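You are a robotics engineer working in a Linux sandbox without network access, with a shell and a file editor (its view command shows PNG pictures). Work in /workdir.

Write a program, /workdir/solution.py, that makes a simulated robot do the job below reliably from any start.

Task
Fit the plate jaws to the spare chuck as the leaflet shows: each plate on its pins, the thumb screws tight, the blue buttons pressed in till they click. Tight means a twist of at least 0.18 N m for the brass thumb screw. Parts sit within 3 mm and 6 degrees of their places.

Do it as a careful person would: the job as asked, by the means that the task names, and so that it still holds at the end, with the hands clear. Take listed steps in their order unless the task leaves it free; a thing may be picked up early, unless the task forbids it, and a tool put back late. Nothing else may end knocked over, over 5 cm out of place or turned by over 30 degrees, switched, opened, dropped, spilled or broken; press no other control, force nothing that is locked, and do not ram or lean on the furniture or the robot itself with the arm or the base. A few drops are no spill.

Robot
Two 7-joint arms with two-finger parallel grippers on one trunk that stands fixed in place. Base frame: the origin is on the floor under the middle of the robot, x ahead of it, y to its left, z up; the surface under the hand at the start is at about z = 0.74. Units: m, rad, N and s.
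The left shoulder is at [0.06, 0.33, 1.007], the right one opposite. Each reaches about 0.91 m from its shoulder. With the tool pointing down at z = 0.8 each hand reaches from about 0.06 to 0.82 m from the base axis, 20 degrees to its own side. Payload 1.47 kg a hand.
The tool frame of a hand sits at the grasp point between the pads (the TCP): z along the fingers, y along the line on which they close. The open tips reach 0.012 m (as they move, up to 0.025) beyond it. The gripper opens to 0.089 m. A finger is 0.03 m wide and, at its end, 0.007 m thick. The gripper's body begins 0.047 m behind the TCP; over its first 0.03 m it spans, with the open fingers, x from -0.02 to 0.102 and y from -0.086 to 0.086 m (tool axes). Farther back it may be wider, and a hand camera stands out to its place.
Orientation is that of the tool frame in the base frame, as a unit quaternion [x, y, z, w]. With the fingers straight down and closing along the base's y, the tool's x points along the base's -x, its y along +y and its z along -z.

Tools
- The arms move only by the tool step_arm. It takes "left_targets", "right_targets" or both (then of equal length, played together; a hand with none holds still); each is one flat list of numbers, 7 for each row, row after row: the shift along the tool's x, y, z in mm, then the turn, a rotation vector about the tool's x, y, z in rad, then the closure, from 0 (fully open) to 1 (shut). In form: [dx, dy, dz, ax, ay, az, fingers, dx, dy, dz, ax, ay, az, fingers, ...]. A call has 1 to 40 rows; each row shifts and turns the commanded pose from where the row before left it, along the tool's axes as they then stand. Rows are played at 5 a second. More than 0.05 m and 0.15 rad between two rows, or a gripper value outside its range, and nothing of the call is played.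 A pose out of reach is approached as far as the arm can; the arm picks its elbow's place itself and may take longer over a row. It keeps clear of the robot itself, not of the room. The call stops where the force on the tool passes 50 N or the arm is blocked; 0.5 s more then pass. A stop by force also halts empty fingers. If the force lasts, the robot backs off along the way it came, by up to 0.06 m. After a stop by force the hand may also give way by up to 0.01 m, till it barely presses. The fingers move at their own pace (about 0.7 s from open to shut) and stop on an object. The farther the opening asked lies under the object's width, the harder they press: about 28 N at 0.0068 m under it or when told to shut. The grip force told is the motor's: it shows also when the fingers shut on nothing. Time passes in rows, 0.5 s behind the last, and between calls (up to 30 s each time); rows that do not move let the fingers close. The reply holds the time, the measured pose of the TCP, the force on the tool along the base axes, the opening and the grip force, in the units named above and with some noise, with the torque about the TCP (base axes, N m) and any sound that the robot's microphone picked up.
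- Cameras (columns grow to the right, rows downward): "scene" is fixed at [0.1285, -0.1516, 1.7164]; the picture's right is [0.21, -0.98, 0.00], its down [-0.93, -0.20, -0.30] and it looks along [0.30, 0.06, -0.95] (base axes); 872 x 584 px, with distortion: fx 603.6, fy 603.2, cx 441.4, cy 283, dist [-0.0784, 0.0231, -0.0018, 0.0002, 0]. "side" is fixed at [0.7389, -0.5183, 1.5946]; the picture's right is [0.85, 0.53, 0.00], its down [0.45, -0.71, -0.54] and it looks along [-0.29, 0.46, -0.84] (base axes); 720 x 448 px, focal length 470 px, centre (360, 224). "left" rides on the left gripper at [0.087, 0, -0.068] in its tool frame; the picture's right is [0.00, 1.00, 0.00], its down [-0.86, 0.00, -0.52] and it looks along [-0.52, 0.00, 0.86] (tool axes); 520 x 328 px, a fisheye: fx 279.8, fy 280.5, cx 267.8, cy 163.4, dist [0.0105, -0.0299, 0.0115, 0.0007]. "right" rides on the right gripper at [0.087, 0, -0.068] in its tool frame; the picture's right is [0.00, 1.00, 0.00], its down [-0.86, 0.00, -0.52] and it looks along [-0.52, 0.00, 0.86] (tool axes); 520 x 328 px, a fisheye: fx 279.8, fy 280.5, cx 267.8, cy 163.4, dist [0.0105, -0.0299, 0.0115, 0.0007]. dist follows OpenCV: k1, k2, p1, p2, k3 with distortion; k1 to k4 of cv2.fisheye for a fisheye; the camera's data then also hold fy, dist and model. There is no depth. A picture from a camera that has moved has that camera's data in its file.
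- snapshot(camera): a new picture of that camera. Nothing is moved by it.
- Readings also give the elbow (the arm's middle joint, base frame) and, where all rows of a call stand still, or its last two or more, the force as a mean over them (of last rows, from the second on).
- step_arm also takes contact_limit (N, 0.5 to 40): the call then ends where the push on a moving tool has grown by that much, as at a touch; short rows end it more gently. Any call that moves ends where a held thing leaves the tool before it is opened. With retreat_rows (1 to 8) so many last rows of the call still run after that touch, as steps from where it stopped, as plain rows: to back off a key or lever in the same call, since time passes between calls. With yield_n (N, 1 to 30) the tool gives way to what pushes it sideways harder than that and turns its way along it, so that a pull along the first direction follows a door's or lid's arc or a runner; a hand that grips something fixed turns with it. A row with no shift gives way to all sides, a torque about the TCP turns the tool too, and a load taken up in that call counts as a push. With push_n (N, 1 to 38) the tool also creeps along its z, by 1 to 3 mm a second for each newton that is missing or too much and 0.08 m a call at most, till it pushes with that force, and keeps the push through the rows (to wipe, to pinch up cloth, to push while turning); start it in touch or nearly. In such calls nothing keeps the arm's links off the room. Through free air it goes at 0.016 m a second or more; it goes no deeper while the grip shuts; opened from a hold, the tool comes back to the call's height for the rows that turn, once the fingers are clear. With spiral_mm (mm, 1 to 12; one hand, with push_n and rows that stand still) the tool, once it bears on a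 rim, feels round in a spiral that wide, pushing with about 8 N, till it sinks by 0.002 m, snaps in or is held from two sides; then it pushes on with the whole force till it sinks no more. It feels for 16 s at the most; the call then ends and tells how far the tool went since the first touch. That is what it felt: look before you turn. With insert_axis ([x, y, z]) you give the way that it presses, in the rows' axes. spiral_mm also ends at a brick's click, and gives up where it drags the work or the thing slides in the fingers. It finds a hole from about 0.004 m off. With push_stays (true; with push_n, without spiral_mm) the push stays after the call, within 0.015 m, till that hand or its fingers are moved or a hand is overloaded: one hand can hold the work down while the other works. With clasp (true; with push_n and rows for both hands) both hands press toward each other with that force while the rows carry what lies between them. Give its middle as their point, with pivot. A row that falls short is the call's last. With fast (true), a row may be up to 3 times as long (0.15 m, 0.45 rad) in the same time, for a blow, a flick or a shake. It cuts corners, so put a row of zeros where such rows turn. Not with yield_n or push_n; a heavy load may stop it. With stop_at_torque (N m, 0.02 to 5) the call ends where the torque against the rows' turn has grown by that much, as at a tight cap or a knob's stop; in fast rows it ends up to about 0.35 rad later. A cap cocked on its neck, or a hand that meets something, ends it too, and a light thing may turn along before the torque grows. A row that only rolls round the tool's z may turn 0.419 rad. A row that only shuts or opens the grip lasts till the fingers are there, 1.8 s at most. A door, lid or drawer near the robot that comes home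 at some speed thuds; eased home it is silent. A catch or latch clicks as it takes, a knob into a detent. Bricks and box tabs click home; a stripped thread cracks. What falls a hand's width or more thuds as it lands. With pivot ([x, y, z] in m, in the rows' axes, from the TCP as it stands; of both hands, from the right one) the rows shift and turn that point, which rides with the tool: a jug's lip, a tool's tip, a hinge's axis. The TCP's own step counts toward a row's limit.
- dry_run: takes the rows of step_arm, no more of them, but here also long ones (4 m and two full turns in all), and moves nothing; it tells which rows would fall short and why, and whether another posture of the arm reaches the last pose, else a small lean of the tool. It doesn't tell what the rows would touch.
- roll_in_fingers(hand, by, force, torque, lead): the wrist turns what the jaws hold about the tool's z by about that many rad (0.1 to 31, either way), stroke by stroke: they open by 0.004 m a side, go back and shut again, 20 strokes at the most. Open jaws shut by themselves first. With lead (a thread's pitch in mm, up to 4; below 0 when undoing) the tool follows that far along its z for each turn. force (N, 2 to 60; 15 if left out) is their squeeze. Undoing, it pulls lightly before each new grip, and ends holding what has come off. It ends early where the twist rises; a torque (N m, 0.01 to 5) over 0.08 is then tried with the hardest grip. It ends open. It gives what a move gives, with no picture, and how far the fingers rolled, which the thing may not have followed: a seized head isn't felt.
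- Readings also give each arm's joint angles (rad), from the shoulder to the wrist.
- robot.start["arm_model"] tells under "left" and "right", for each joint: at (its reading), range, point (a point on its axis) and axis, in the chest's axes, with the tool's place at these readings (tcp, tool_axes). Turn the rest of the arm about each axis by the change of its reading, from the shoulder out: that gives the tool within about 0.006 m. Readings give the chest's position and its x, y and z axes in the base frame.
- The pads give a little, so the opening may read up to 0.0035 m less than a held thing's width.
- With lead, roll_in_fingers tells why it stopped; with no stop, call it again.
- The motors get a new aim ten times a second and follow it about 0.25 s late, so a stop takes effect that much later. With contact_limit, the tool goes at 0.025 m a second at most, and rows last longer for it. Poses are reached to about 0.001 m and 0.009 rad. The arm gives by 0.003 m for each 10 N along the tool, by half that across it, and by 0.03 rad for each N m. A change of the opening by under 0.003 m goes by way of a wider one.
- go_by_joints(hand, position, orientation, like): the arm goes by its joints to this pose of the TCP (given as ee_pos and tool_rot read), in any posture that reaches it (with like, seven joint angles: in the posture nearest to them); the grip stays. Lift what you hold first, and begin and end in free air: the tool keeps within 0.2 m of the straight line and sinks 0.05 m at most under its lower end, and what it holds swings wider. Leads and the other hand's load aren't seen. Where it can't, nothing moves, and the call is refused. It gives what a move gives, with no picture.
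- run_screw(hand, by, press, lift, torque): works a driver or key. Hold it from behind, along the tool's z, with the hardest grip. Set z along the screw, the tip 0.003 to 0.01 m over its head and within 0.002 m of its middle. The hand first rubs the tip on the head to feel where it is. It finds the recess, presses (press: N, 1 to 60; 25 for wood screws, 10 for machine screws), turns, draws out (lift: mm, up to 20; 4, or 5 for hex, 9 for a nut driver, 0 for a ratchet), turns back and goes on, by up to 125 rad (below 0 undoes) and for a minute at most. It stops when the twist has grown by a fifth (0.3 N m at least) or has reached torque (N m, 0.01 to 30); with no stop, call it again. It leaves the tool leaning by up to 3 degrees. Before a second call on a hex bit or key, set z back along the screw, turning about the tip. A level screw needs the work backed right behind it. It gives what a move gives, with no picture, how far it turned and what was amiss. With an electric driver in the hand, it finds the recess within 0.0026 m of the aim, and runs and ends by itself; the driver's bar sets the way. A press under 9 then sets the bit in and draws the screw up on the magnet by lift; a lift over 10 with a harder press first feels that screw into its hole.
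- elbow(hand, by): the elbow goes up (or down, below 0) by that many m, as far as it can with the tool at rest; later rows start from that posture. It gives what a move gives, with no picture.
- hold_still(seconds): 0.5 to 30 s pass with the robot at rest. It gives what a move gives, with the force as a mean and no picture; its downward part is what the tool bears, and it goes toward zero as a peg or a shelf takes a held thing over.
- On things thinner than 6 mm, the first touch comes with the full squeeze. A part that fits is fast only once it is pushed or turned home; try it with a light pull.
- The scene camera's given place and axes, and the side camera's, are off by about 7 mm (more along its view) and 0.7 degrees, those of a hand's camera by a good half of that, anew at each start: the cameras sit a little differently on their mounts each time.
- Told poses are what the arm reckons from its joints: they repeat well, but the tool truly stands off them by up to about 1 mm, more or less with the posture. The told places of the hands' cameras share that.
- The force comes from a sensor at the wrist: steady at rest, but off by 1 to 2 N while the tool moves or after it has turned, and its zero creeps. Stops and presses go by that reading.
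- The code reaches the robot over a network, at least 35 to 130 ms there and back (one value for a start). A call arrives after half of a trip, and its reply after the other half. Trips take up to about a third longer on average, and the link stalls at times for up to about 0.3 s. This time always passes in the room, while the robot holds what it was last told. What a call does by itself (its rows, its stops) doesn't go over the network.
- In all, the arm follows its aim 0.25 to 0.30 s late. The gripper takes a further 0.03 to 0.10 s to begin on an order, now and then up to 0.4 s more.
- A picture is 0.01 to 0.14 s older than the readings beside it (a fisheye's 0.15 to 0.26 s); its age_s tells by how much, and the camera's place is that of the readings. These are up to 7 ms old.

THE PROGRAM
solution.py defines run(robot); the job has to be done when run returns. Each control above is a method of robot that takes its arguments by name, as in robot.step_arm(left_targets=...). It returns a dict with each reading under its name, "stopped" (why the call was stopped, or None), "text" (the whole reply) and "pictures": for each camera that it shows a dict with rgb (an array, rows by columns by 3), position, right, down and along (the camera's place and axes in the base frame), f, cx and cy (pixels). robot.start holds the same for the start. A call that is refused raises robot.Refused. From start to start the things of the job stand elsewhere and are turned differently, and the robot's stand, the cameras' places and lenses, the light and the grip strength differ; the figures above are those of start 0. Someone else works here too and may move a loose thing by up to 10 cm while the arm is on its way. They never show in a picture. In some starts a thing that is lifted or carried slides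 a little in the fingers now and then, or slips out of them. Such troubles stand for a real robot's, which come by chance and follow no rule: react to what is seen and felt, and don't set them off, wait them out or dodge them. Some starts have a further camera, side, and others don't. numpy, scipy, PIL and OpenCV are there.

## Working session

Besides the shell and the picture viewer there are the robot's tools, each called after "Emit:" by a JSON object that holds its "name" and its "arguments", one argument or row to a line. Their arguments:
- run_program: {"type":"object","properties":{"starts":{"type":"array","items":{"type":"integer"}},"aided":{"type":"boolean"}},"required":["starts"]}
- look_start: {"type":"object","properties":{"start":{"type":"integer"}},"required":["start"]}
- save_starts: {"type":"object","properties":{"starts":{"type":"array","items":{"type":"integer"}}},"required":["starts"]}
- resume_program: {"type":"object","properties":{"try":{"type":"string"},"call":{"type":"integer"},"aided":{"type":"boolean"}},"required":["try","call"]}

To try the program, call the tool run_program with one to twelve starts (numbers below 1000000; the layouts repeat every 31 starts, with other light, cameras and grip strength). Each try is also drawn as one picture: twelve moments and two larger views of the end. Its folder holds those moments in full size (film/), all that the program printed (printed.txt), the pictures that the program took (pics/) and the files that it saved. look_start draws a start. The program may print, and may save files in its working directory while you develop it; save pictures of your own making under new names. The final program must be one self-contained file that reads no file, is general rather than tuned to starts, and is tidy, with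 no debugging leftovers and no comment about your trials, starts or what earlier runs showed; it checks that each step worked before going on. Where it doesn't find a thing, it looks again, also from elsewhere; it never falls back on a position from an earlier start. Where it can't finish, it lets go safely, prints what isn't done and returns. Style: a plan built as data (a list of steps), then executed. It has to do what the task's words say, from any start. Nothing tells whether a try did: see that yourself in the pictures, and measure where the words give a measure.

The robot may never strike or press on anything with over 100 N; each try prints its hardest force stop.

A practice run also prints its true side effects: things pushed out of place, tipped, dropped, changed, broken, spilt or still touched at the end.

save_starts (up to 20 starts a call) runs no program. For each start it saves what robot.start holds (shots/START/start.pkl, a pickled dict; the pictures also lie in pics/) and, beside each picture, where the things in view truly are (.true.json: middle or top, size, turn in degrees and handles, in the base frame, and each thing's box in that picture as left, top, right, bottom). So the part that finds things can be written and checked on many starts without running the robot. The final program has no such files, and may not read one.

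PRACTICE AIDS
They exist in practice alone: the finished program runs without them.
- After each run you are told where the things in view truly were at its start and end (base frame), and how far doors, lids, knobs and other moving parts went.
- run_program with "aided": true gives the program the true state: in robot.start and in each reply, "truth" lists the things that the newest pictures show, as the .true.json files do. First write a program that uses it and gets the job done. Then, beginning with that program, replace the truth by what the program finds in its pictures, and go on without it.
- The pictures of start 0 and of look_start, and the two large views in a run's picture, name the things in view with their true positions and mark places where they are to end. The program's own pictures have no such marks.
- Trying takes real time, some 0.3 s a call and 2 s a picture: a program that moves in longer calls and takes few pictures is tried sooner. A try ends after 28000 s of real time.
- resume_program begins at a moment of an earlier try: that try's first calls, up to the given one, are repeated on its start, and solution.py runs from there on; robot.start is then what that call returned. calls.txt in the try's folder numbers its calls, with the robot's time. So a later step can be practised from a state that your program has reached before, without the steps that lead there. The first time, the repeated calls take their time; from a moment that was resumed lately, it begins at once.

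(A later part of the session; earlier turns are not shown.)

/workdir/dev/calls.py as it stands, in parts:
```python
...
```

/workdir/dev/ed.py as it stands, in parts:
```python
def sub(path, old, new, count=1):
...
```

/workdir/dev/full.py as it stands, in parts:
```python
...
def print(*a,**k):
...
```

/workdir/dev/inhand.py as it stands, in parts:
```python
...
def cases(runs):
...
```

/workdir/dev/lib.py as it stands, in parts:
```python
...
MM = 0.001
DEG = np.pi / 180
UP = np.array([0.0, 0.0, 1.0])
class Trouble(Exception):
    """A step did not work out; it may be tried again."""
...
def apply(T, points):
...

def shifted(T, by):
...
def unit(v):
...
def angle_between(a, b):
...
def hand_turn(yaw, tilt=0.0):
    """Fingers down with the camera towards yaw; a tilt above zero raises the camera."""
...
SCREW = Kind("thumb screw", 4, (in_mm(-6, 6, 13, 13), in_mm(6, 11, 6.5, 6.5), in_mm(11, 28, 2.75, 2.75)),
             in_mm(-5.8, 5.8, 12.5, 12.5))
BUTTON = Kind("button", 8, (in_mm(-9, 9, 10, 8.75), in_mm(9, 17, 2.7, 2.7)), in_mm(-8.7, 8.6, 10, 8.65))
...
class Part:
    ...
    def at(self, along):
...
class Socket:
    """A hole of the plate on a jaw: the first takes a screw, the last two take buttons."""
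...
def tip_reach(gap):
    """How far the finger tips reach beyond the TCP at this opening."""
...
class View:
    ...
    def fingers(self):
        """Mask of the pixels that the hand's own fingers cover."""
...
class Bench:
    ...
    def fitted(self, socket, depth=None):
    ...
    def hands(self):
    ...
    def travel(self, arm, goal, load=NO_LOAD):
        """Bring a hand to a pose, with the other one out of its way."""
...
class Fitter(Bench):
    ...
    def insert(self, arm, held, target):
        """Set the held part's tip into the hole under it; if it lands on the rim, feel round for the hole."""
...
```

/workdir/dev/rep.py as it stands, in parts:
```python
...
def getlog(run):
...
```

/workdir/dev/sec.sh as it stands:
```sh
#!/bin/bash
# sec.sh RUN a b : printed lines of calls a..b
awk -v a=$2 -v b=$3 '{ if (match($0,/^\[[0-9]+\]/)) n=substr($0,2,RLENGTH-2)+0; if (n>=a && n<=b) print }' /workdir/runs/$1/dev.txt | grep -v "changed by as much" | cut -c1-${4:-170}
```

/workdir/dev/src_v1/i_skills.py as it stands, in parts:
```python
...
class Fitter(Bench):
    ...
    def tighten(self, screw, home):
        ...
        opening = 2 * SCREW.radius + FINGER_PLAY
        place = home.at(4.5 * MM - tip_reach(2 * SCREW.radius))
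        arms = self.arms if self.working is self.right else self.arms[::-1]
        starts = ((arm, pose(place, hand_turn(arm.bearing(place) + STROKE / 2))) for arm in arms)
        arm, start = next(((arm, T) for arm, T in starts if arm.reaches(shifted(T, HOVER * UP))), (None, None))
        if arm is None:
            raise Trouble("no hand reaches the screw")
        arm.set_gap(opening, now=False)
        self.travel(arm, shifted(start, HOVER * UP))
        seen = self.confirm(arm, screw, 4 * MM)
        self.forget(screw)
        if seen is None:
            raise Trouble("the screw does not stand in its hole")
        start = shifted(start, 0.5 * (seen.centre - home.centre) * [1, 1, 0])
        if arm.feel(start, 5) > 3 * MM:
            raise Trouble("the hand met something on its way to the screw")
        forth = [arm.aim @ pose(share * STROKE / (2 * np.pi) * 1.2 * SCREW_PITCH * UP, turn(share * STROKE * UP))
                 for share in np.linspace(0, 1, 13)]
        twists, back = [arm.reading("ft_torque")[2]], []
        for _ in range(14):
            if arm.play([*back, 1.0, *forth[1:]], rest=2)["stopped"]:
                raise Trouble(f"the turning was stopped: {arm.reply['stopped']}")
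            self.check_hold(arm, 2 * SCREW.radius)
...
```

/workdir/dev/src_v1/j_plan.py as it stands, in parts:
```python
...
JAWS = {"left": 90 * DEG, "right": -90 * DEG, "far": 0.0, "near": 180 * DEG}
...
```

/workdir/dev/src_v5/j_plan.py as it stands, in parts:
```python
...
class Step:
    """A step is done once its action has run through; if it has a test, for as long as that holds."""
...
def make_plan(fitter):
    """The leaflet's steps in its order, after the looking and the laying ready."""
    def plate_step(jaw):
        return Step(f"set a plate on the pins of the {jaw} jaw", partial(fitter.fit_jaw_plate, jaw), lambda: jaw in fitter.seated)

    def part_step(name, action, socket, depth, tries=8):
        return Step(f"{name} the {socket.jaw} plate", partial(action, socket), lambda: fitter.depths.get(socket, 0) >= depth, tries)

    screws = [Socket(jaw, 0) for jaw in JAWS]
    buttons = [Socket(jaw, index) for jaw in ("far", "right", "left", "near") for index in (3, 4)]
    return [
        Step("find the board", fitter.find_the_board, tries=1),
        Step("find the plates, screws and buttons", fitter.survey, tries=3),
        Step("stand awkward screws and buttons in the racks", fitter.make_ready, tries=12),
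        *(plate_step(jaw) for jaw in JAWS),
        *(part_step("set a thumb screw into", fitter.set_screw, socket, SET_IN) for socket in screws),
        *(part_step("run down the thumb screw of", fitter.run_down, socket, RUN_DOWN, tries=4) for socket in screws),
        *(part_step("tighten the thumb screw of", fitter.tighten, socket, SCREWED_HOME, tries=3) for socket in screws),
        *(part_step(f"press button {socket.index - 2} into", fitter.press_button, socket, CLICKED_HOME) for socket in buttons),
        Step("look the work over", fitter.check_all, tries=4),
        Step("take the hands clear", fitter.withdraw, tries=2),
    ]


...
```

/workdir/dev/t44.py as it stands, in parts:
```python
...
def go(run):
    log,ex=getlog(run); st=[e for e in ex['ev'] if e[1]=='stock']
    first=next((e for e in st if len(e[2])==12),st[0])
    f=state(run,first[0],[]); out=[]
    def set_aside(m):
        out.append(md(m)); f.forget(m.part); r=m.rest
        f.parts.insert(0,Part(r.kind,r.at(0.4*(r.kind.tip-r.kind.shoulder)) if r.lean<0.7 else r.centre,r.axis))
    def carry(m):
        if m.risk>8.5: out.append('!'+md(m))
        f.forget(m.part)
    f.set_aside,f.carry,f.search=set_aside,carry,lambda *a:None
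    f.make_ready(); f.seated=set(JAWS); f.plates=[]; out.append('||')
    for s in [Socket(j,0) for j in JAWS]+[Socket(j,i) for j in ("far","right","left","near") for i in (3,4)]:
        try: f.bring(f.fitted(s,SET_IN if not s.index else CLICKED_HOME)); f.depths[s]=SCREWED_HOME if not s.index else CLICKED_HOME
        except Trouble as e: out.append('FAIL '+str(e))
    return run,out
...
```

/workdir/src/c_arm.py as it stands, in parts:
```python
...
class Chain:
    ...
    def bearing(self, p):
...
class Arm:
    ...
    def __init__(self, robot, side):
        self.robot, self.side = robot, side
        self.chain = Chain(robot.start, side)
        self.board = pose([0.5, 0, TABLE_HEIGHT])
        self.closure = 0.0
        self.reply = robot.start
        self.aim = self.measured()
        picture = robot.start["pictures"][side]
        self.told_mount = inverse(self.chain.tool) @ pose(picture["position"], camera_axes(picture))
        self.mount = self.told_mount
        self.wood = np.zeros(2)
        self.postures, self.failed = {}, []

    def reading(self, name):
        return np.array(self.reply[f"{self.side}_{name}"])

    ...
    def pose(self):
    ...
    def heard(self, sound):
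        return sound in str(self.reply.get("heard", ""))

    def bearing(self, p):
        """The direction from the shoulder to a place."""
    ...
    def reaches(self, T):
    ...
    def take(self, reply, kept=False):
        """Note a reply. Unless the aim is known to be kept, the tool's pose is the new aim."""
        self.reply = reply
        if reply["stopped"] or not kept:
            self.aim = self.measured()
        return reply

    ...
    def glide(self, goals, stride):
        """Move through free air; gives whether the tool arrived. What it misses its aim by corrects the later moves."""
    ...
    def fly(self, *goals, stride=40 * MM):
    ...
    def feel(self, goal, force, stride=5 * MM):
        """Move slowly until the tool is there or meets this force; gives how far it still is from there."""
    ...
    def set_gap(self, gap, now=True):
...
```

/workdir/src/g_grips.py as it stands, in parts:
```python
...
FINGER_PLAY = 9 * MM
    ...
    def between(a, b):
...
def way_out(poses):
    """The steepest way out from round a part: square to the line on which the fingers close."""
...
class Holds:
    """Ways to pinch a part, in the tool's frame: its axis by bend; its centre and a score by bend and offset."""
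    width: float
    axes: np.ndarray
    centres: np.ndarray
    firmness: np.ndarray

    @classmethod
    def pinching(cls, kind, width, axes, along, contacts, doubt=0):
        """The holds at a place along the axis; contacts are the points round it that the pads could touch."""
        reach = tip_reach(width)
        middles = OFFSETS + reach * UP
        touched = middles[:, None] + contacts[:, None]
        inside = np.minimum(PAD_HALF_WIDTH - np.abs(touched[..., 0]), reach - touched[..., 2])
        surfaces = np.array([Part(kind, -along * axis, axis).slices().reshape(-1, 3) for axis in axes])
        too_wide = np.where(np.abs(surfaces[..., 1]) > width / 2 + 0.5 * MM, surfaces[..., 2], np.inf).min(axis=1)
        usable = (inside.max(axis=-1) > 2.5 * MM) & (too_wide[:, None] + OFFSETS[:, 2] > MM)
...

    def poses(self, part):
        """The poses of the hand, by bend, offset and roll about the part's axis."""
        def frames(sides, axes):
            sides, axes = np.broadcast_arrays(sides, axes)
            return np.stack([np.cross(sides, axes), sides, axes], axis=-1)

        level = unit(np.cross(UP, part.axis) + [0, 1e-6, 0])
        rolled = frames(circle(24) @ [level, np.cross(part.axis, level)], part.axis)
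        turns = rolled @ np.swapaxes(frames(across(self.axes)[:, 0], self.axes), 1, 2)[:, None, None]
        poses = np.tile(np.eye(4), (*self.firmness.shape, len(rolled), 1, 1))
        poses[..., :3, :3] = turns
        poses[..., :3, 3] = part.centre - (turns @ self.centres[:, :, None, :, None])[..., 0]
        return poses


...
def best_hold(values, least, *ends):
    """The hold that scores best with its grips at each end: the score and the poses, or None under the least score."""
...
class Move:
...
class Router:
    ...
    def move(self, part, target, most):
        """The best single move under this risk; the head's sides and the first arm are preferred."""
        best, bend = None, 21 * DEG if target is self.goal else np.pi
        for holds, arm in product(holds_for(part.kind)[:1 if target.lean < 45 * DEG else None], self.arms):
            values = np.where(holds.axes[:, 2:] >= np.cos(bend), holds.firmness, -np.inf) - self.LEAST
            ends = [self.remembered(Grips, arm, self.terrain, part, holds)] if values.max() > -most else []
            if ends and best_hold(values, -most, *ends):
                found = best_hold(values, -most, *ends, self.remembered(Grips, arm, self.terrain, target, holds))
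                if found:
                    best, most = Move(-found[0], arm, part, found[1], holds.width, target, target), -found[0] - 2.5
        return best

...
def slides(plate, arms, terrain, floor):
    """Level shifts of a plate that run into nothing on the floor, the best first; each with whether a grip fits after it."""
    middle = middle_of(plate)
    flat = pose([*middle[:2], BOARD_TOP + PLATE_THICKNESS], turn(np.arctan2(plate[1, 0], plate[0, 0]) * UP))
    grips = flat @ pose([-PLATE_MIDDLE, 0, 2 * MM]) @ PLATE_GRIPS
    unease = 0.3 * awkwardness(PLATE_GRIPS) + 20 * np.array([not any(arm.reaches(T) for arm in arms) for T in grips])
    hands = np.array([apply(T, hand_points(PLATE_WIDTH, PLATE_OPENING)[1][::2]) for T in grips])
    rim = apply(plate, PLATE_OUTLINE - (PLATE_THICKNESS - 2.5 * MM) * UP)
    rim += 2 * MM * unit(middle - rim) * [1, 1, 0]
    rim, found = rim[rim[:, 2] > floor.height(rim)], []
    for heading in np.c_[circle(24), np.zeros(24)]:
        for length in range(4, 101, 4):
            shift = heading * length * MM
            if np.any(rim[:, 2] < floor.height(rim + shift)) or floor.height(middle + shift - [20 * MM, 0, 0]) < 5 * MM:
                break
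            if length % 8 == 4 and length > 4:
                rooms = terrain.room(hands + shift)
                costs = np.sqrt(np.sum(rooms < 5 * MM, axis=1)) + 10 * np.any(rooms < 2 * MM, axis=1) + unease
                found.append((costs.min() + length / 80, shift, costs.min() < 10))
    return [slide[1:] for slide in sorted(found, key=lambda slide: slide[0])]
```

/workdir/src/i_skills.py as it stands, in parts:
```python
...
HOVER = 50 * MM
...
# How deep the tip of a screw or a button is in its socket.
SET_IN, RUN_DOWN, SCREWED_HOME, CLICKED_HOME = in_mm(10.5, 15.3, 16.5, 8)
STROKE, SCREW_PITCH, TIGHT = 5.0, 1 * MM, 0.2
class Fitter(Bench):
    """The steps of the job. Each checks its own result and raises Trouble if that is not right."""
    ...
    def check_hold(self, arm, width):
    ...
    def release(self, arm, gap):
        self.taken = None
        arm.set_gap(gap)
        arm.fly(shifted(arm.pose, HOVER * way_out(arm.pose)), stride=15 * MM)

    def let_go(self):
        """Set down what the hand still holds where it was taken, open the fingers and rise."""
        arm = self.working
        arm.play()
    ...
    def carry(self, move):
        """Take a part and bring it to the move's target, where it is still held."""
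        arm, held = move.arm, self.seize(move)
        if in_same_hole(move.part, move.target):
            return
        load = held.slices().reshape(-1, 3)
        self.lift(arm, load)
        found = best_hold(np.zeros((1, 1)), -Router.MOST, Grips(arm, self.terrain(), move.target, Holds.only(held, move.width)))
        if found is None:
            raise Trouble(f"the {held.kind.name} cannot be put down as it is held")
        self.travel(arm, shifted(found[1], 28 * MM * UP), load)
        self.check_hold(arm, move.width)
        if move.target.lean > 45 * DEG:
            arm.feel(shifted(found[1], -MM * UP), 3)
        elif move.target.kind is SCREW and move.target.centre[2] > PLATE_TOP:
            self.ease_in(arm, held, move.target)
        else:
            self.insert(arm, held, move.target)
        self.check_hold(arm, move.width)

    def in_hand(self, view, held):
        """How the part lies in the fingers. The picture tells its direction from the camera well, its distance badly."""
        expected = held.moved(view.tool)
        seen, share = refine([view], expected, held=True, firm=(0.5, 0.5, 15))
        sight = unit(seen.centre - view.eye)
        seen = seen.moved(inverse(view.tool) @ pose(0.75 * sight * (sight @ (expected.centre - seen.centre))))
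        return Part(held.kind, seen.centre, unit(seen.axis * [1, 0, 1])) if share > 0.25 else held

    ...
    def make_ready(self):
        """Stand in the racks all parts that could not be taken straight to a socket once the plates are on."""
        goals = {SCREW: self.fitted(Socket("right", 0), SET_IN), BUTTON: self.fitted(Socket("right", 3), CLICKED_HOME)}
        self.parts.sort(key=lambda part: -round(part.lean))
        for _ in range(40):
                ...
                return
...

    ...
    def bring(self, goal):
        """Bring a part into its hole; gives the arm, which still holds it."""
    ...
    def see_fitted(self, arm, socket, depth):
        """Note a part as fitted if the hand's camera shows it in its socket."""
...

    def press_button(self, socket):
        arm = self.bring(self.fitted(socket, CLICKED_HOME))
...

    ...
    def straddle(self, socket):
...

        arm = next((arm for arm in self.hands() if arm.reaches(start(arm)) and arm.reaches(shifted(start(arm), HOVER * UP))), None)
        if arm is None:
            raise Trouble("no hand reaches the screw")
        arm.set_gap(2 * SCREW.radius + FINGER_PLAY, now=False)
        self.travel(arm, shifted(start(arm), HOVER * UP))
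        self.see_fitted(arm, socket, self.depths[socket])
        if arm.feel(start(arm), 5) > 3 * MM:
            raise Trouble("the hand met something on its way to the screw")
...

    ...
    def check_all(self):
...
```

```bash
cd /workdir; python dev/calls.py 038_start40 447 482 | cut -c1-230; grep -c . runs/038_start41/dev.txt; python dev/calls.py 038_start41 436 442 | cut -c1-230
```

```text
447 snap right
448 r n3 t960 [ 83.2 -43.6 122.3] yaw -15 tilt -4.7 roll -0.3 F [ 0.2  0.  -0.3] gap 20.0   
449 r n4 t961 [ 82.2 -44.4 116.9] yaw -15 tilt -4.7 roll -0.2 F [-0.3 -0.2  0.3] gap 20.0 {'contact_limit': np.int64(3)} row 3 (right hand): the force on the tool changed by as much as was asked; the commanded pose now lies on the
450 r n2 t964 [ 83.8 -44.  109.9] yaw -15 tilt -5.0 roll 0.2 F [-0.4 -0.8  2. ] gap 20.0 {'push_n': np.int64(8), 'spiral_mm': np.float64(3.5), 'insert_axis': array([0.08, 0.  , 1.  ])} row 2 (right hand): it sank and bears again, 
451 r n7 t966 [ 83.9 -43.9 109.8] yaw -15 tilt -5.0 roll 0.2 F [-0.4 -0.8  2. ] gap 20.0 {'contact_limit': np.int64(10)} row 4 (right hand): the force on the tool changed by as much as was asked; the commanded pose now lies on the
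452 r n3 t968 [ 83.9 -43.9 109.6] yaw -15 tilt -4.9 roll 0.1 F [-0.1  0.  -0.1] gap 20.0   
453 r n8 t970 [ 84.1 -44.2 108.5] yaw -15 tilt -4.8 roll -0.2 F [0.  0.2 2. ] gap 20.0 {'contact_limit': np.int64(18)} row 7 (right hand): the force on the tool changed by as much as was asked; the commanded pose now lies on the  
454 r n3 t971 [ 84.1 -44.2 107.8] yaw -15 tilt -4.9 roll -0.3 F [-0.2  0.4  1. ] gap 20.0   
455 r n8 t973 [ 84.4 -44.1 107.8] yaw -15 tilt -4.9 roll -0.1 F [0.  0.  0.9] gap 20.0 {'contact_limit': np.int64(18)} row 7 (right hand): the force on the tool changed by as much as was asked; the commanded pose now lies on the  
456 r n7 t975 [ 84.1 -43.9 112.7] yaw -15 tilt -4.8 roll -0.2 F [-0.1  0.4 -0.3] gap 20.0 {'contact_limit': np.int64(3)}  
457 r n1 t976 [ 84.1 -43.9 112.6] yaw -15 tilt -4.8 roll -0.2 F [ 0.1  0.4 -0.2] gap 20.0   
458 r n5 t978 [ 83.7 -44.2 132.6] yaw -15 tilt -4.8 roll -0.2 F [-0.6 -0.3  0.1] gap 20.0 {'contact_limit': np.int64(10)}  
459 r n12 t981 [123.1  49.1  67.1] yaw 30 tilt 0.2 roll -0.1 F [-0.4 -0.5 -0.1] gap 20.0   
460 r n5 t982 [123.4  48.7  47.3] yaw 30 tilt 0.2 roll -0.1 F [-0.2  0.2 -0.1] gap 20.0 {'contact_limit': np.int64(4)}  
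461 r n1 t983 [122.9  49.6  47.2] yaw 30 tilt 0.2 roll -0.1 F [ 0.   0.2 -0.2] gap 29.2   
462 r n5 t985 [123.1  48.9  97.2] yaw 30 tilt 0.2 roll -0.1 F [-0.1  0.1  0.2] gap 29.2   
463 r n7 t987 [ -7.8  -0.9 177.1] yaw 0 tilt 20.0 roll -0.0 F [ 0.4 -0.2 -0.3] gap 88.8   
464 snap right
465 r n15 t991 [123.1  56.9 166.4] yaw 90 tilt 11.9 roll 0.2 F [-0.6 -0.4 -0.2] gap 88.8   
466 snap right
467 r n15 t995 [131.   49.5 167. ] yaw -0 tilt 11.8 roll -0.2 F [ 0.1  0.  -0.1] gap 88.8   
468 snap right
469 r n15 t999 [122.9  40.8 167.6] yaw -90 tilt 12.1 roll 0.2 F [ 0.  -0.3 -0.5] gap 88.8   
470 snap right
471 r n19 t1004 [123.5  49.   97.1] yaw 30 tilt -0.0 roll -0.2 F [-0.1  0.  -0.1] gap 29.6   
472 snap right
473 r n11 t1007 [123.2  47.1  47.3] yaw 30 tilt -0.0 roll 0.3 F [0.4 0.  0. ] gap 29.6 {'contact_limit': np.int64(5)}  
474 r n1 t1008 [123.2  47.3  47.1] yaw 30 tilt 0.1 roll 0.4 F [0.3 0.  0.1] gap 20.0   
475 r n5 t1010 [122.9  47.1  67.1] yaw 30 tilt 0.1 roll 0.4 F [-0.1  0.2  0.1] gap 20.0 {'contact_limit': np.int64(10)}  
476 r n12 t1013 [ 81.2 -43.  138. ] yaw -15 tilt 0.2 roll 0.0 F [-0.1 -0.1  0. ] gap 20.0   
477 snap right
478 r n3 t1014 [ 83.5 -44.1 122.5] yaw -15 tilt -4.7 roll -0.0 F [-0.2  0.1  0.1] gap 20.0   
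479 r n4 t1016 [ 83.4 -44.2 109.3] yaw -15 tilt -4.7 roll -0.0 F [ 0.2 -0.5  0.9] gap 20.0 {'contact_limit': np.int64(3)} row 4 (right hand): the force on the tool changed by as much as was asked; the commanded pose now lies on th
480 r n7 t1017 [ 82.7 -43.5 108.6] yaw -15 tilt -4.5 roll 0.1 F [-1.   0.1  0. ] gap 20.0 {'contact_limit': np.int64(10)} row 4 (right hand): the force on the tool changed by as much as was asked; the commanded pose now lies on th
481 r n1 t1018 [ 83.1 -43.7 108.9] yaw -15 tilt -4.5 roll 0.1 F [ 0.2 -0.1  0.1] gap 29.2   
482 r n5 t1020 [ 83.7 -44.1 158.9] yaw -15 tilt -4.5 roll 0.1 F [ 0.1 -0.2  0. ] gap 29.2   
381
436 r n3 t897 [ 86.   37.7 125.2] yaw 30 tilt -5.5 roll -0.0 F [0.4 0.6 0.1] gap 20.1   
437 r n4 t898 [ 86.1  38.2 118. ] yaw 30 tilt -5.4 roll 0.1 F [ 0.3  0.  -0.2] gap 20.1 {'contact_limit': np.int64(3)} row 4 (right hand): the force on the tool changed by as much as was asked; the commanded pose now lies on the  
438 r n2 t900 [ 86.   37.8 111.6] yaw 30 tilt -5.3 roll 0.0 F [-1.9 -1.4  0.6] gap 20.1 {'push_n': np.int64(8), 'spiral_mm': np.float64(3.5), 'insert_axis': array([ 0.1, -0. ,  1. ])} row 2 (right hand): it sank and bears again, o
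439 r n1 t901 [ 86.3  38.1 111.6] yaw 30 tilt -5.3 roll 0.0 F [ 0.2 -0.1 -0.1] gap 29.1   
440 r n5 t903 [ 85.   36.4 149.3] yaw 30 tilt -4.9 roll -0.2 F [ 0.  -0.2  0.1] gap 29.1   
441 r n2 t904 [ 83.5  36.8 149.9] yaw 30 tilt -5.0 roll -0.2 F [-0.1 -0.2  0.1] gap 29.1   
442 r n1 t905 [ 83.7  36.7 150. ] yaw 30 tilt -5.0 roll -0.2 F [-0.2 -0.1  0.1] gap 29.1   
```

```bash
cd /workdir; cat > dev/heard.py <<'E'
import sys,os; sys.path.insert(0,'dev')
from rep import *
for run in sorted(os.path.basename(p) for a in sys.argv[1:] for p in glob.glob('runs/'+a+'*')):
    log,ex=getlog(run)
    print(run,[(i,r['heard'],'spiral' if 'spiral_mm' in k else k.get('contact_limit',n[:4])) for i,(n,k,r) in enumerate(log) if r.get('heard')])
E
python dev/heard.py 038 037; python dev/calls.py 038_start31 670 680 | cut -c1-150; python dev/calls.py 038_start41 450 459 | cut -c1-150; python - <<'E'
import sys,os; sys.path.insert(0,'/workdir/dev'); os.chdir('/workdir')
from rep import *
log,ex=getlog('038_start41'); print([l for l in log[458][2]['text'].split('\n') if 'pop' in l],[l for l in log[454][2]['text'].split('\n') if 'snap' in l])
for i in (444,448,450,463):
    T=log[i][2]['truth']; print(i,[t for t in T if 'button' in t['name'] and t['centre'][2]>0.8 and t['centre'][1]>0.05])
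E
```

```text
037_start0 []
037_start19 [(435, 'snap', 3)]
037_start20 [(414, 'snap', 'spiral'), (427, 'snap', 'spiral'), (440, 'snap', 'spiral'), (453, 'snap', 'spiral'), (495, 'snap', 'spiral'), (509, 'snap', 10), (522, 'snap', 'spiral'), (549, 'snap', 3)]
037_start21 [(403, 'snap', 18), (416, 'snap', 10), (431, 'snap', 18), (446, 'snap', 18), (461, 'snap', 18), (473, 'snap', 3), (486, 'snap', 'spiral'), (498, 'snap', 3)]
037_start27 [(517, 'snap', 'spiral'), (530, 'snap', 'spiral'), (545, 'snap', 18), (558, 'snap', 'spiral'), (571, 'snap', 10), (584, 'snap', 'spiral'), (597, 'snap', 10), (611, 'snap', 10)]
037_start8 [(385, 'snap', 'spiral'), (398, 'snap', 'spiral'), (410, 'snap', 3), (448, 'snap', 3), (460, 'snap', 3), (472, 'snap', 3), (485, 'snap', 'spiral'), (552, 'snap', 3)]
038_start31 [(578, 'snap', 'spiral'), (591, 'snap', 10), (603, 'snap', 3), (618, 'snap', 18), (633, 'snap', 18), (646, 'snap', 'spiral'), (659, 'snap', 'spiral'), (675, 'snap', 'step'), (676, 'pop', 18), (720, 'snap', 'spiral')]
038_start37 []
038_start40 [(480, 'snap', 10), (497, 'snap', 18), (510, 'snap', 'spiral'), (526, 'snap', 18), (539, 'snap', 'spiral'), (552, 'snap', 'spiral'), (565, 'snap', 'spiral'), (578, 'snap', 'spiral')]
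038_start41 [(425, 'snap', 3), (438, 'snap', 'spiral'), (453, 'pop', 10), (454, 'snap', 'step'), (458, 'pop', 3), (472, 'snap', 10), (492, 'snap', 'spiral'), (505, 'snap', 'spiral'), (518, 'snap', 'spiral'), (531, 'snap', 'spiral'), (546, 'snap', 18), (559, 'snap', 'spiral')]
038_start50 [(553, 'snap', 18), (573, 'snap', 'spiral'), (589, 'snap', 18), (602, 'snap', 'spiral'), (618, 'snap', 18), (631, 'snap', 'spiral'), (644, 'snap', 'spiral'), (657, 'snap', 'spiral')]
038_start57 [(410, 'snap', 3), (423, 'snap', 10), (436, 'snap', 'spiral'), (451, 'snap', 18), (464, 'snap', 10), (477, 'snap', 'spiral'), (490, 'snap', 'spiral'), (503, 'snap', 'spiral')]
670 r n3 t1331 [-81.5 -30.2 123.2] yaw 30 tilt -4.9 roll -0.0 F [ 0.1 -0.9  0.2] gap 19.9   
671 r n4 t1332 [-81.1 -30.6 110.8] yaw 30 tilt -5.3 roll -0.0 F [ 2.1 -0.4  1.2] gap 19.9 {'contact_limit': np.int64(3)}  
672 r n7 t1334 [-80.7 -30.3 110.1] yaw 30 tilt -5.5 roll -0.1 F [ 0.8 -0.2  1.1] gap 19.9 {'contact_limit': np.int64(10)} row 4 (right hand): the forc
673 r n3 t1335 [-80.9 -30.3 109.7] yaw 30 tilt -5.5 roll -0.1 F [ 0.   0.4 -0.3] gap 19.9   
674 r n8 t1337 [-81.4 -30.4 108.5] yaw 30 tilt -5.1 roll 0.0 F [-0.7 -0.5  1.4] gap 19.9 {'contact_limit': np.int64(18)} row 7 (right hand): the force
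675 r n3 t1339 [-81.2 -30.3 108.6] yaw 30 tilt -5.6 roll -0.1 F [0.5 0.4 0.4] gap 19.9   snap
676 r n7 t1340 [-81.3 -30.5 108.6] yaw 30 tilt -5.5 roll 0.0 F [-0.6 -0.6  1.2] gap 19.9 {'contact_limit': np.int64(18)} row 5 (right hand): the force
677 r n7 t1342 [-81.5 -30.5 114.7] yaw 30 tilt -5.6 roll -0.1 F [ 0.2 -0.1  0. ] gap 19.9 {'contact_limit': np.int64(3)}  
678 r n1 t1343 [-81.5 -30.5 114.5] yaw 30 tilt -5.6 roll -0.1 F [ 0.3 -0.1  0.3] gap 19.9   
679 r n5 t1345 [-81.4 -30.1 133.9] yaw 30 tilt -5.9 roll -0.2 F [ 0.   0.  -0.5] gap 19.9 {'contact_limit': np.int64(10)}  
680 r n14 t1348 [ -10.3 -285.8   66.3] yaw 90 tilt 0.0 roll 0.2 F [ 0.   0.4 -0.3] gap 19.9   
450 snap right
451 r n11 t924 [ 84.5  37.7 111.8] yaw 30 tilt -0.2 roll 0.1 F [0.3 0.3 0. ] gap 28.8 {'contact_limit': np.int64(5)}  
452 r n1 t925 [ 84.7  37.4 111.9] yaw 30 tilt -0.2 roll 0.1 F [ 0.7 -0.5  0.2] gap 20.1   
453 r n7 t926 [ 84.5  37.5 111.8] yaw 30 tilt -0.2 roll 0.1 F [ 0.  -0.1 -0.1] gap 20.1 {'contact_limit': np.int64(10)} row 5 (right hand): the force 
454 r n3 t928 [ 84.7  37.3 111.6] yaw 30 tilt -0.2 roll 0.1 F [ 0.5 -0.6 -0.1] gap 20.1   snap
455 r n8 t931 [ 84.7  37.4 111.6] yaw 30 tilt -0.2 roll 0.1 F [ 0.  -0.8  0.4] gap 20.1 {'contact_limit': np.int64(18)} row 8 (right hand): the force 
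456 r n3 t932 [ 85.   37.5 111.6] yaw 30 tilt -0.2 roll 0.1 F [-1.9 -1.1  1.1] gap 20.1   
457 r n7 t934 [ 85.1  37.6 111.6] yaw 30 tilt -0.1 roll 0.1 F [-7.7 -5.4 15.9] gap 20.1 {'contact_limit': np.int64(18)}  
458 r n19 t939 [ 85.3  37.6 117.3] yaw 30 tilt -0.2 roll 0.1 F [ 0.2 -0.2 -0.2] gap 20.1 {'contact_limit': np.int64(3)}  pop
459 r n1 t940 [ 85.3  37.6 117. ] yaw 30 tilt -0.2 roll 0.1 F [ 0.4 -0.1 -0.2] gap 20.1   
['heard: pop'] ['heard: snap']
444 [{'name': 'blue rubber button', 'centre': [0.611, 0.068, 0.827], 'size': [0.02, 0.02, 0.026], 'yaw': 165.0, 'tilt': 0, 'foot_top_z': [0.814, 0.841]}]
448 [{'name': 'blue rubber button', 'centre': [0.611, 0.068, 0.827], 'size': [0.02, 0.02, 0.026], 'yaw': 165.0, 'tilt': 0, 'foot_top_z': [0.814, 0.841]}]
450 [{'name': 'blue rubber button', 'centre': [0.611, 0.068, 0.827], 'size': [0.02, 0.02, 0.026], 'yaw': 165.0, 'tilt': 0, 'foot_top_z': [0.814, 0.841]}]
463 [{'name': 'blue rubber button', 'centre': [0.612, 0.068, 0.828], 'size': [0.02, 0.02, 0.026], 'yaw': 165.0, 'tilt': 0, 'foot_top_z': [0.815, 0.842]}]
```

```bash
cd /workdir; grep -h -o "HEARD .*" runs/*/dev.txt runs/*/printed.txt | sort | uniq -c | sort -rn | head; grep -h -i "heard" runs/0[012]*/printed.txt | cut -c1-150 | sort | uniq -c | sort -rn | head -20
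```

```text
     91 HEARD snap
      5 HEARD thud
      3 HEARD pop
      2 HEARD thud, thud
      1 HEARD thud, thud, thud
      2    [18] step_arm stopped=stopped in row 2 (right hand): it sank and bears again, or is held from two sides; the commanded pose is now the measured one
      1 {'t': 338.5, 'the right tool went since the first touch': [0.0031, -0.0019, -0.0083], 'heard': 'snap'}
      1 {'t': 304.1, 'the right tool went since the first touch': [-0.0002, -0.0008, -0.0071], 'heard': 'snap'}
      1 grip 0.25 [ 552.6 -114.1  842.3] F [-0.1, -0.1, 0.3] T [0.02, -0.01, 0.0] gap 0.0664 0.0 None t 86.1 ['heard: thud'] {'heard': 'thud'}
      1 go [423.   29.6 860. ] [422.8  29.8 860.5] F [-0.6, 0.1, 0.3] T [0.01, -0.1, 0.01] gap 0.0 20.9 stopped in row 4 (left hand): the held thing left the 
      1 [200]       row 5 (right hand): the force on the tool changed by as much as was asked HEARD thud
      1 [127]       row 12 (right hand): the held thing left the tool HEARD thud, thud, thud
      1    [97] step_arm stopped=stopped in row 6 (right hand): the arm was blocked (forearm on something outside); the commanded pose is now the measured one
      1    [96] step_arm stopped=stopped in row 20 (right hand): the arm was blocked (forearm on something outside); the commanded pose is now the measured on
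      1    [96] step_arm stopped=stopped in row 2 (right hand): the torque grew by the amount asked; the commanded pose is now the measured one heard=None
      1    [93] step_arm stopped=stopped in row 7 (right hand): the arm was blocked (forearm on something outside); the commanded pose is now the measured one
      1    [92] step_arm stopped=stopped in row 26 (right hand): the arm was blocked (forearm on something outside); the commanded pose is now the measured on
      1    [92] step_arm stopped=stopped in row 2 (right hand): the torque grew by the amount asked; the commanded pose is now the measured one heard=None
      1    [8] roll_in_fingers stopped=the twist at the wrist rose to the torque asked for heard=None
      1    [89] step_arm stopped=stopped in row 17 (right hand): the arm was blocked (forearm on something outside); the commanded pose is now the measured on
      1    [88] step_arm stopped=stopped in row 2 (right hand): the torque grew by the amount asked; the commanded pose is now the measured one heard=None
      1    [79] step_arm stopped=stopped in row 36 (right hand): the arm was blocked (forearm on something outside); the commanded pose is now the measured on
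      1    [78] step_arm stopped=stopped in row 3 (right hand): the force on the tool changed by as much as was asked; the commanded pose now lies on the row'
      1    [67] step_arm stopped=stopped in row 27 (right hand): the arm was blocked (forearm on something outside); the commanded pose is now the measured on
      1    [60] step_arm stopped=stopped in row 3 (right hand): the force on the tool changed by as much as was asked; the commanded pose now lies on the row'
```

```bash
cd /workdir; for s in 31 50 40 41 57; do echo "== $s"; grep -E "chuck|OK (run|tight|set a thumb)" runs/038_start$s/dev.txt | awk '/chuck/{last=$0} /OK/{n=split(last,a," "); printf "%s:%s  ", $3, a[n]} END{print ""}'; done; python dev/tq.py 038 | sed 's/yaw.*//'; dev/sec.sh 038_start31 500 575 120 | grep -v confirm
```

```text
== 31
set:0.12  set:0.02  set:-0.09  set:-0.14  run:-0.01  run:-0.50  run:-0.22  run:-0.12  tighten:-1.91  tighten:-2.63  tighten:-4.53  tighten:-5.69  
== 50
set:0.10  set:-0.04  set:0.05  set:0.04  run:0.28  run:0.25  run:0.42  run:0.40  tighten:-0.32  tighten:-0.93  tighten:-1.51  tighten:-1.73  
== 40
set:0.22  set:0.15  set:0.17  set:0.10  run:0.07  run:0.15  run:-0.01  run:-0.22  tighten:-0.29  tighten:-1.55  tighten:-2.24  tighten:-3.80  
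== 41
set:-0.10  set:-0.11  set:-0.10  set:-0.09  run:0.19  run:-0.11  run:0.20  run:0.06  tighten:-0.32  tighten:-1.53  tighten:-1.90  tighten:-2.00  
== 57
set:-0.14  set:-0.03  set:-0.03  set:-0.16  run:-0.10  run:-0.16  run:-0.24  run:0.12  tighten:-0.49  tighten:-1.06  tighten:-1.16  tighten:-2.47  
038_start31
r F21 row2 T [ 0.   -0.1   0.22 -0.01] 
r F22 row2 T [ 0.03 -0.15  0.17 -0.02] 
r F22 row2 T [ 0.03 -0.13  0.23 -0.01] 
r F22 row2 T [ 0.02  0.    0.27 -0.01] 
038_start37

038_start40
r F27 row3 T [ 0.09 -0.11  0.21  0.03] 
r F27 row2 T [ 0.02 -0.14  0.29  0.03] 
r F28 row4 T [-0.03 -0.1   0.33  0.03] 
r F28 row3 T [-0.05 -0.15  0.26  0.03] 
038_start41
r F27 row4 T [-0.02  0.01  0.18  0.02] 
r F28 row2 T [ 0.02 -0.17  0.3  -0.02] 
r F28 row2 T [-0.04 -0.24  0.25 -0.01] 
r F28 row3 T [ 0.04 -0.19  0.36 -0.02] 
038_start50
r F28 row2 T [-0.01 -0.11  0.27  0.02] 
r F28 row2 T [ 0.01 -0.13  0.27  0.02] 
r F28 row2 T [ 0.   -0.11  0.2   0.02] 
r F27 row4 T [ 0.07 -0.14  0.24  0.02] 
038_start57
r F28 row2 T [ 0.03 -0.26  0.15 -0.01] 
r F28 row2 T [ 0.02 -0.16  0.27 -0.01] 
r F28 row2 T [ 0.   -0.17  0.3   0.  ] 
r F28 row2 T [ 0.06 -0.2   0.24 -0.01] 
[501]       row 2 (right hand): the torque grew by the amount asked 
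[505]     chuck [ 1.12 -0.22] yaw -1.91
[505] OK tighten the thumb screw of the right plate t 1060
[507]     chuck [1.52 0.69] yaw -1.86
[508]     feel 5N left 1.0 F [ 0.   0.1 -0. ] gap 34.7
[522]       row 2 (right hand): the torque grew by the amount asked 
[526]     chuck [0.81 0.7 ] yaw -2.63
[526] OK tighten the thumb screw of the left plate t 1101
[528]     chuck [0.79 0.51] yaw -2.37
[529]     feel 5N left 0.3 F [ 0.1  0.2 -0. ] gap 34.7
[543]       row 2 (right hand): the torque grew by the amount asked 
[547]     chuck [ 0.78 -0.29] yaw -4.53
[547] OK tighten the thumb screw of the far plate t 1139
[549]     chuck [1.83 0.1 ] yaw -4.65
[550]     feel 5N left 0.7 F [-0.2 -0.7  0.2] gap 34.7
[564]       row 2 (right hand): the torque grew by the amount asked 
[568]     chuck [0.71 0.25] yaw -5.69
[568] OK tighten the thumb screw of the near plate t 1179
[568]   carry bu[134.3 -50.8  28.9] lean 0 h -180 | right w20 risk 4.9 bend 0 x 10 d 5.5 yaw -14 tilt 0 roll 0 -> bu[ 71
[571]     feel 5N left 0.3 F [-0.   0.   0.3] gap 28.7
[572]     grasp gap 19.6 force 22.3 stray 0.0
[573]     feel 10N left 0.5 F [ 0.2 -0.  -0.6] gap 19.6
[575]     in hand share 0.90 shift [-0.17  0.21 -0.21] ang 1.1 tip [-0.49  0.21 -0.21]
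```

```bash
cd /workdir; cat > /tmp/e.py <<'E'
import sys; sys.path.insert(0,'/workdir/dev')
from ed import *
between('g_grips.py','''    @classmethod
    def only(''','''    def poses(self, part):''','')
sub('g_grips.py','''    width: float
    target: Part
    rest: Part
''','''    put: np.ndarray
    width: float
    target: Part
    rest: Part
''')
sub('g_grips.py','Move(-found[0], arm, part, found[1], holds.width, target, target)','Move(-found[0], arm, part, *found[1:], holds.width, target, target)')
between('i_skills.py','        found = best_hold(np.zeros','        elif move.target.kind is SCREW','''        put = shifted(move.put, move.target.centre - apply(move.put, held.centre))
        self.travel(arm, shifted(put, 28 * MM * UP), load)
        self.check_hold(arm, move.width)
        if move.target.lean > 45 * DEG:
            arm.feel(shifted(put, -MM * UP), 3)
''')
sub('i_skills.py','''"""How the part lies in the fingers. The picture tells its direction from the camera well, its distance badly."""''',
'''"""How the part lies in the fingers. One picture tells little of its distance, or of the lean of a round button."""''')
sub('i_skills.py','firm=(0.5, 0.5, 15))','firm=(0.5, 0.5, 15 if held.kind is SCREW else 150))')
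sub('i_skills.py','''        arm.set_gap(gap)
        arm.fly(shifted(arm.pose, HOVER * way_out(arm.pose)), stride=15 * MM)
''','''        arm.set_gap(gap)
        self.rise(arm)

    def rise(self, arm):
        arm.glide([shifted(arm.pose, HOVER * way_out(arm.pose))], 15 * MM)
''')
sub('i_skills.py','''            arm.fly(shifted(arm.pose, HOVER * way_out(arm.pose)), stride=15 * MM)
''','''            self.rise(arm)
''')
between('i_skills.py','    def press_button(','        arm.set_gap(2 * SCREW.radius + FINGER_PLAY, now=False)','''    def set_in(self, socket):
        """Stand a screw or a button in its socket."""
        if socket.kind is SCREW:
            self.check_all()
        depth = SET_IN if socket.kind is SCREW else BUTTON_IN
        arm = self.bring(self.fitted(socket, depth))
        self.release(arm, 2 * socket.kind.radius + FINGER_PLAY)
        self.see_fitted(arm, socket, depth)

    def reaching(self, place, twist=0.0):
        """A hand that can come straight down to this place, and its pose there."""
        for arm in self.hands():
            T = pose(place, hand_turn(arm.bearing(place) + twist))
            if arm.reaches(T) and arm.reaches(shifted(T, HOVER * UP)):
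                return arm, T
        raise Trouble("no hand reaches the chuck")

    def clicks(self):
        return self.right.clicks + self.left.clicks

    def press_home(self):
        """Press on the buttons, the newest first, until all have clicked. Held in the fingers, one could be levered out."""
        buttons = [socket for socket in reversed(self.depths) if socket.kind is BUTTON]
        for socket, force in product(buttons, (12, 18)):
            arm, touching = self.reaching(self.fitted(socket).at(BUTTON.sections[0][0] - tip_reach(0)))
            arm.set_gap(0, now=False)
            self.travel(arm, shifted(touching, 6 * MM * UP))
            arm.feel(shifted(touching, -10 * MM * UP), force, 2 * MM)
            self.rise(arm)
            if self.clicks() >= len(buttons):
                return
        del self.depths[buttons[0]]
        raise Trouble("a button does not click")

    def straddle(self, socket):
        """Put open fingers round the head of a screw in its socket; gives the arm and its poses through one stroke."""
        arm, start = self.reaching(self.fitted(socket, SCREWED_HOME).at(4.5 * MM - tip_reach(2 * SCREW.radius)), STROKE / 2)
''')
sub('i_skills.py','shifted(start(arm), HOVER * UP))\n        self.see','shifted(start, HOVER * UP))\n        self.see')
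sub('i_skills.py','arm.feel(start(arm), 5)','arm.feel(start, 5)')
sub('i_skills.py','SCREWED_HOME, CLICKED_HOME = ','SCREWED_HOME, BUTTON_IN = ')
sub('i_skills.py','Socket("right", 3), CLICKED_HOME)','Socket("right", 3), BUTTON_IN)')
sub('c_arm.py','''        self.postures, self.failed = {}, []
''','''        self.postures, self.failed = {}, []
        # How many buttons this hand has been heard to click in, less those that popped out again.
        self.clicks = 0
''')
sub('c_arm.py','''        return sound in str(self.reply.get("heard", ""))''','''        return str(self.reply.get("heard", "")).count(sound)''')
sub('c_arm.py','''        self.reply = reply
        if reply''','''        self.reply = reply
        self.clicks += self.heard("snap") - self.heard("pop")
        if reply''')
between('j_plan.py','    screws = [Socket','    return [','''    def button_steps(count, socket):
        name = f"button {socket.index - 2}"
        return (part_step(f"set {name} into", fitter.set_in, socket, BUTTON_IN),
                Step(f"press {name} of the {socket.jaw} plate till it clicks", fitter.press_home, lambda: fitter.clicks() >= count, 4))

    screws = [Socket(jaw, 0) for jaw in JAWS]
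    buttons = [Socket(jaw, index) for jaw in ("far", "right", "left", "near") for index in (3, 4)]
''')
sub('j_plan.py','fitter.set_screw','fitter.set_in')
between('j_plan.py','        *(part_step(f"press button','        Step("look the work over"','''        *(step for count, socket in enumerate(buttons, 1) for step in button_steps(count, socket)),
''')
E
python /tmp/e.py; grep -n "CLICKED_HOME" src/*; sed -i 's/CLICKED_HOME/BUTTON_IN/g' dev/t44.py; ./build.sh dev/rec.py dev/full.py; python -c "import solution"; cat > /tmp/q.py <<'E'
import sys,os; sys.path.insert(0,'dev')
from inhand import *
f=Fitter.__new__(Fitter)
for kind in (BUTTON,SCREW):
  E=[]
  for run,i,v,prior,est,share,c,mid in cases(sorted(os.path.basename(p) for a in ('037','038') for p in glob.glob('runs/'+a+'*'))):
    if prior.kind is not kind: continue
    new=f.in_hand(v,prior); d=lambda p:(p.at(p.kind.tip)-(c+prior.axis*(p.kind.tip-mid)))*1e3
    b=unit(np.cross([0,1,0],prior.axis))
    E.append([[d(p)@b,d(p)[1]] for p in (prior,est,new)]+[[angle_between(new.axis,prior.axis)/DEG,0]])
  E=np.array(E); print(kind.name,len(E),'mean',E.mean(0).ravel(),'sd',E.std(0).ravel(),'q90',np.quantile(np.linalg.norm(E,axis=2),0.9,axis=0))
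E
python /tmp/q.py
```

```text
button 113 mean [-0.58  0.06 -0.76  0.35 -0.9   0.34  0.5   0.  ] sd [0.75 0.48 1.39 0.52 0.62 0.51 0.36 0.  ] q90 [1.65 2.51 1.74 1.08]
thumb screw 65 mean [-0.46 -0.09 -1.32  0.22 -0.91  0.21  1.47  0.  ] sd [1.06 1.09 1.9  1.04 1.44 1.04 1.6  0.  ] q90 [1.67 3.51 2.37 2.76]
```

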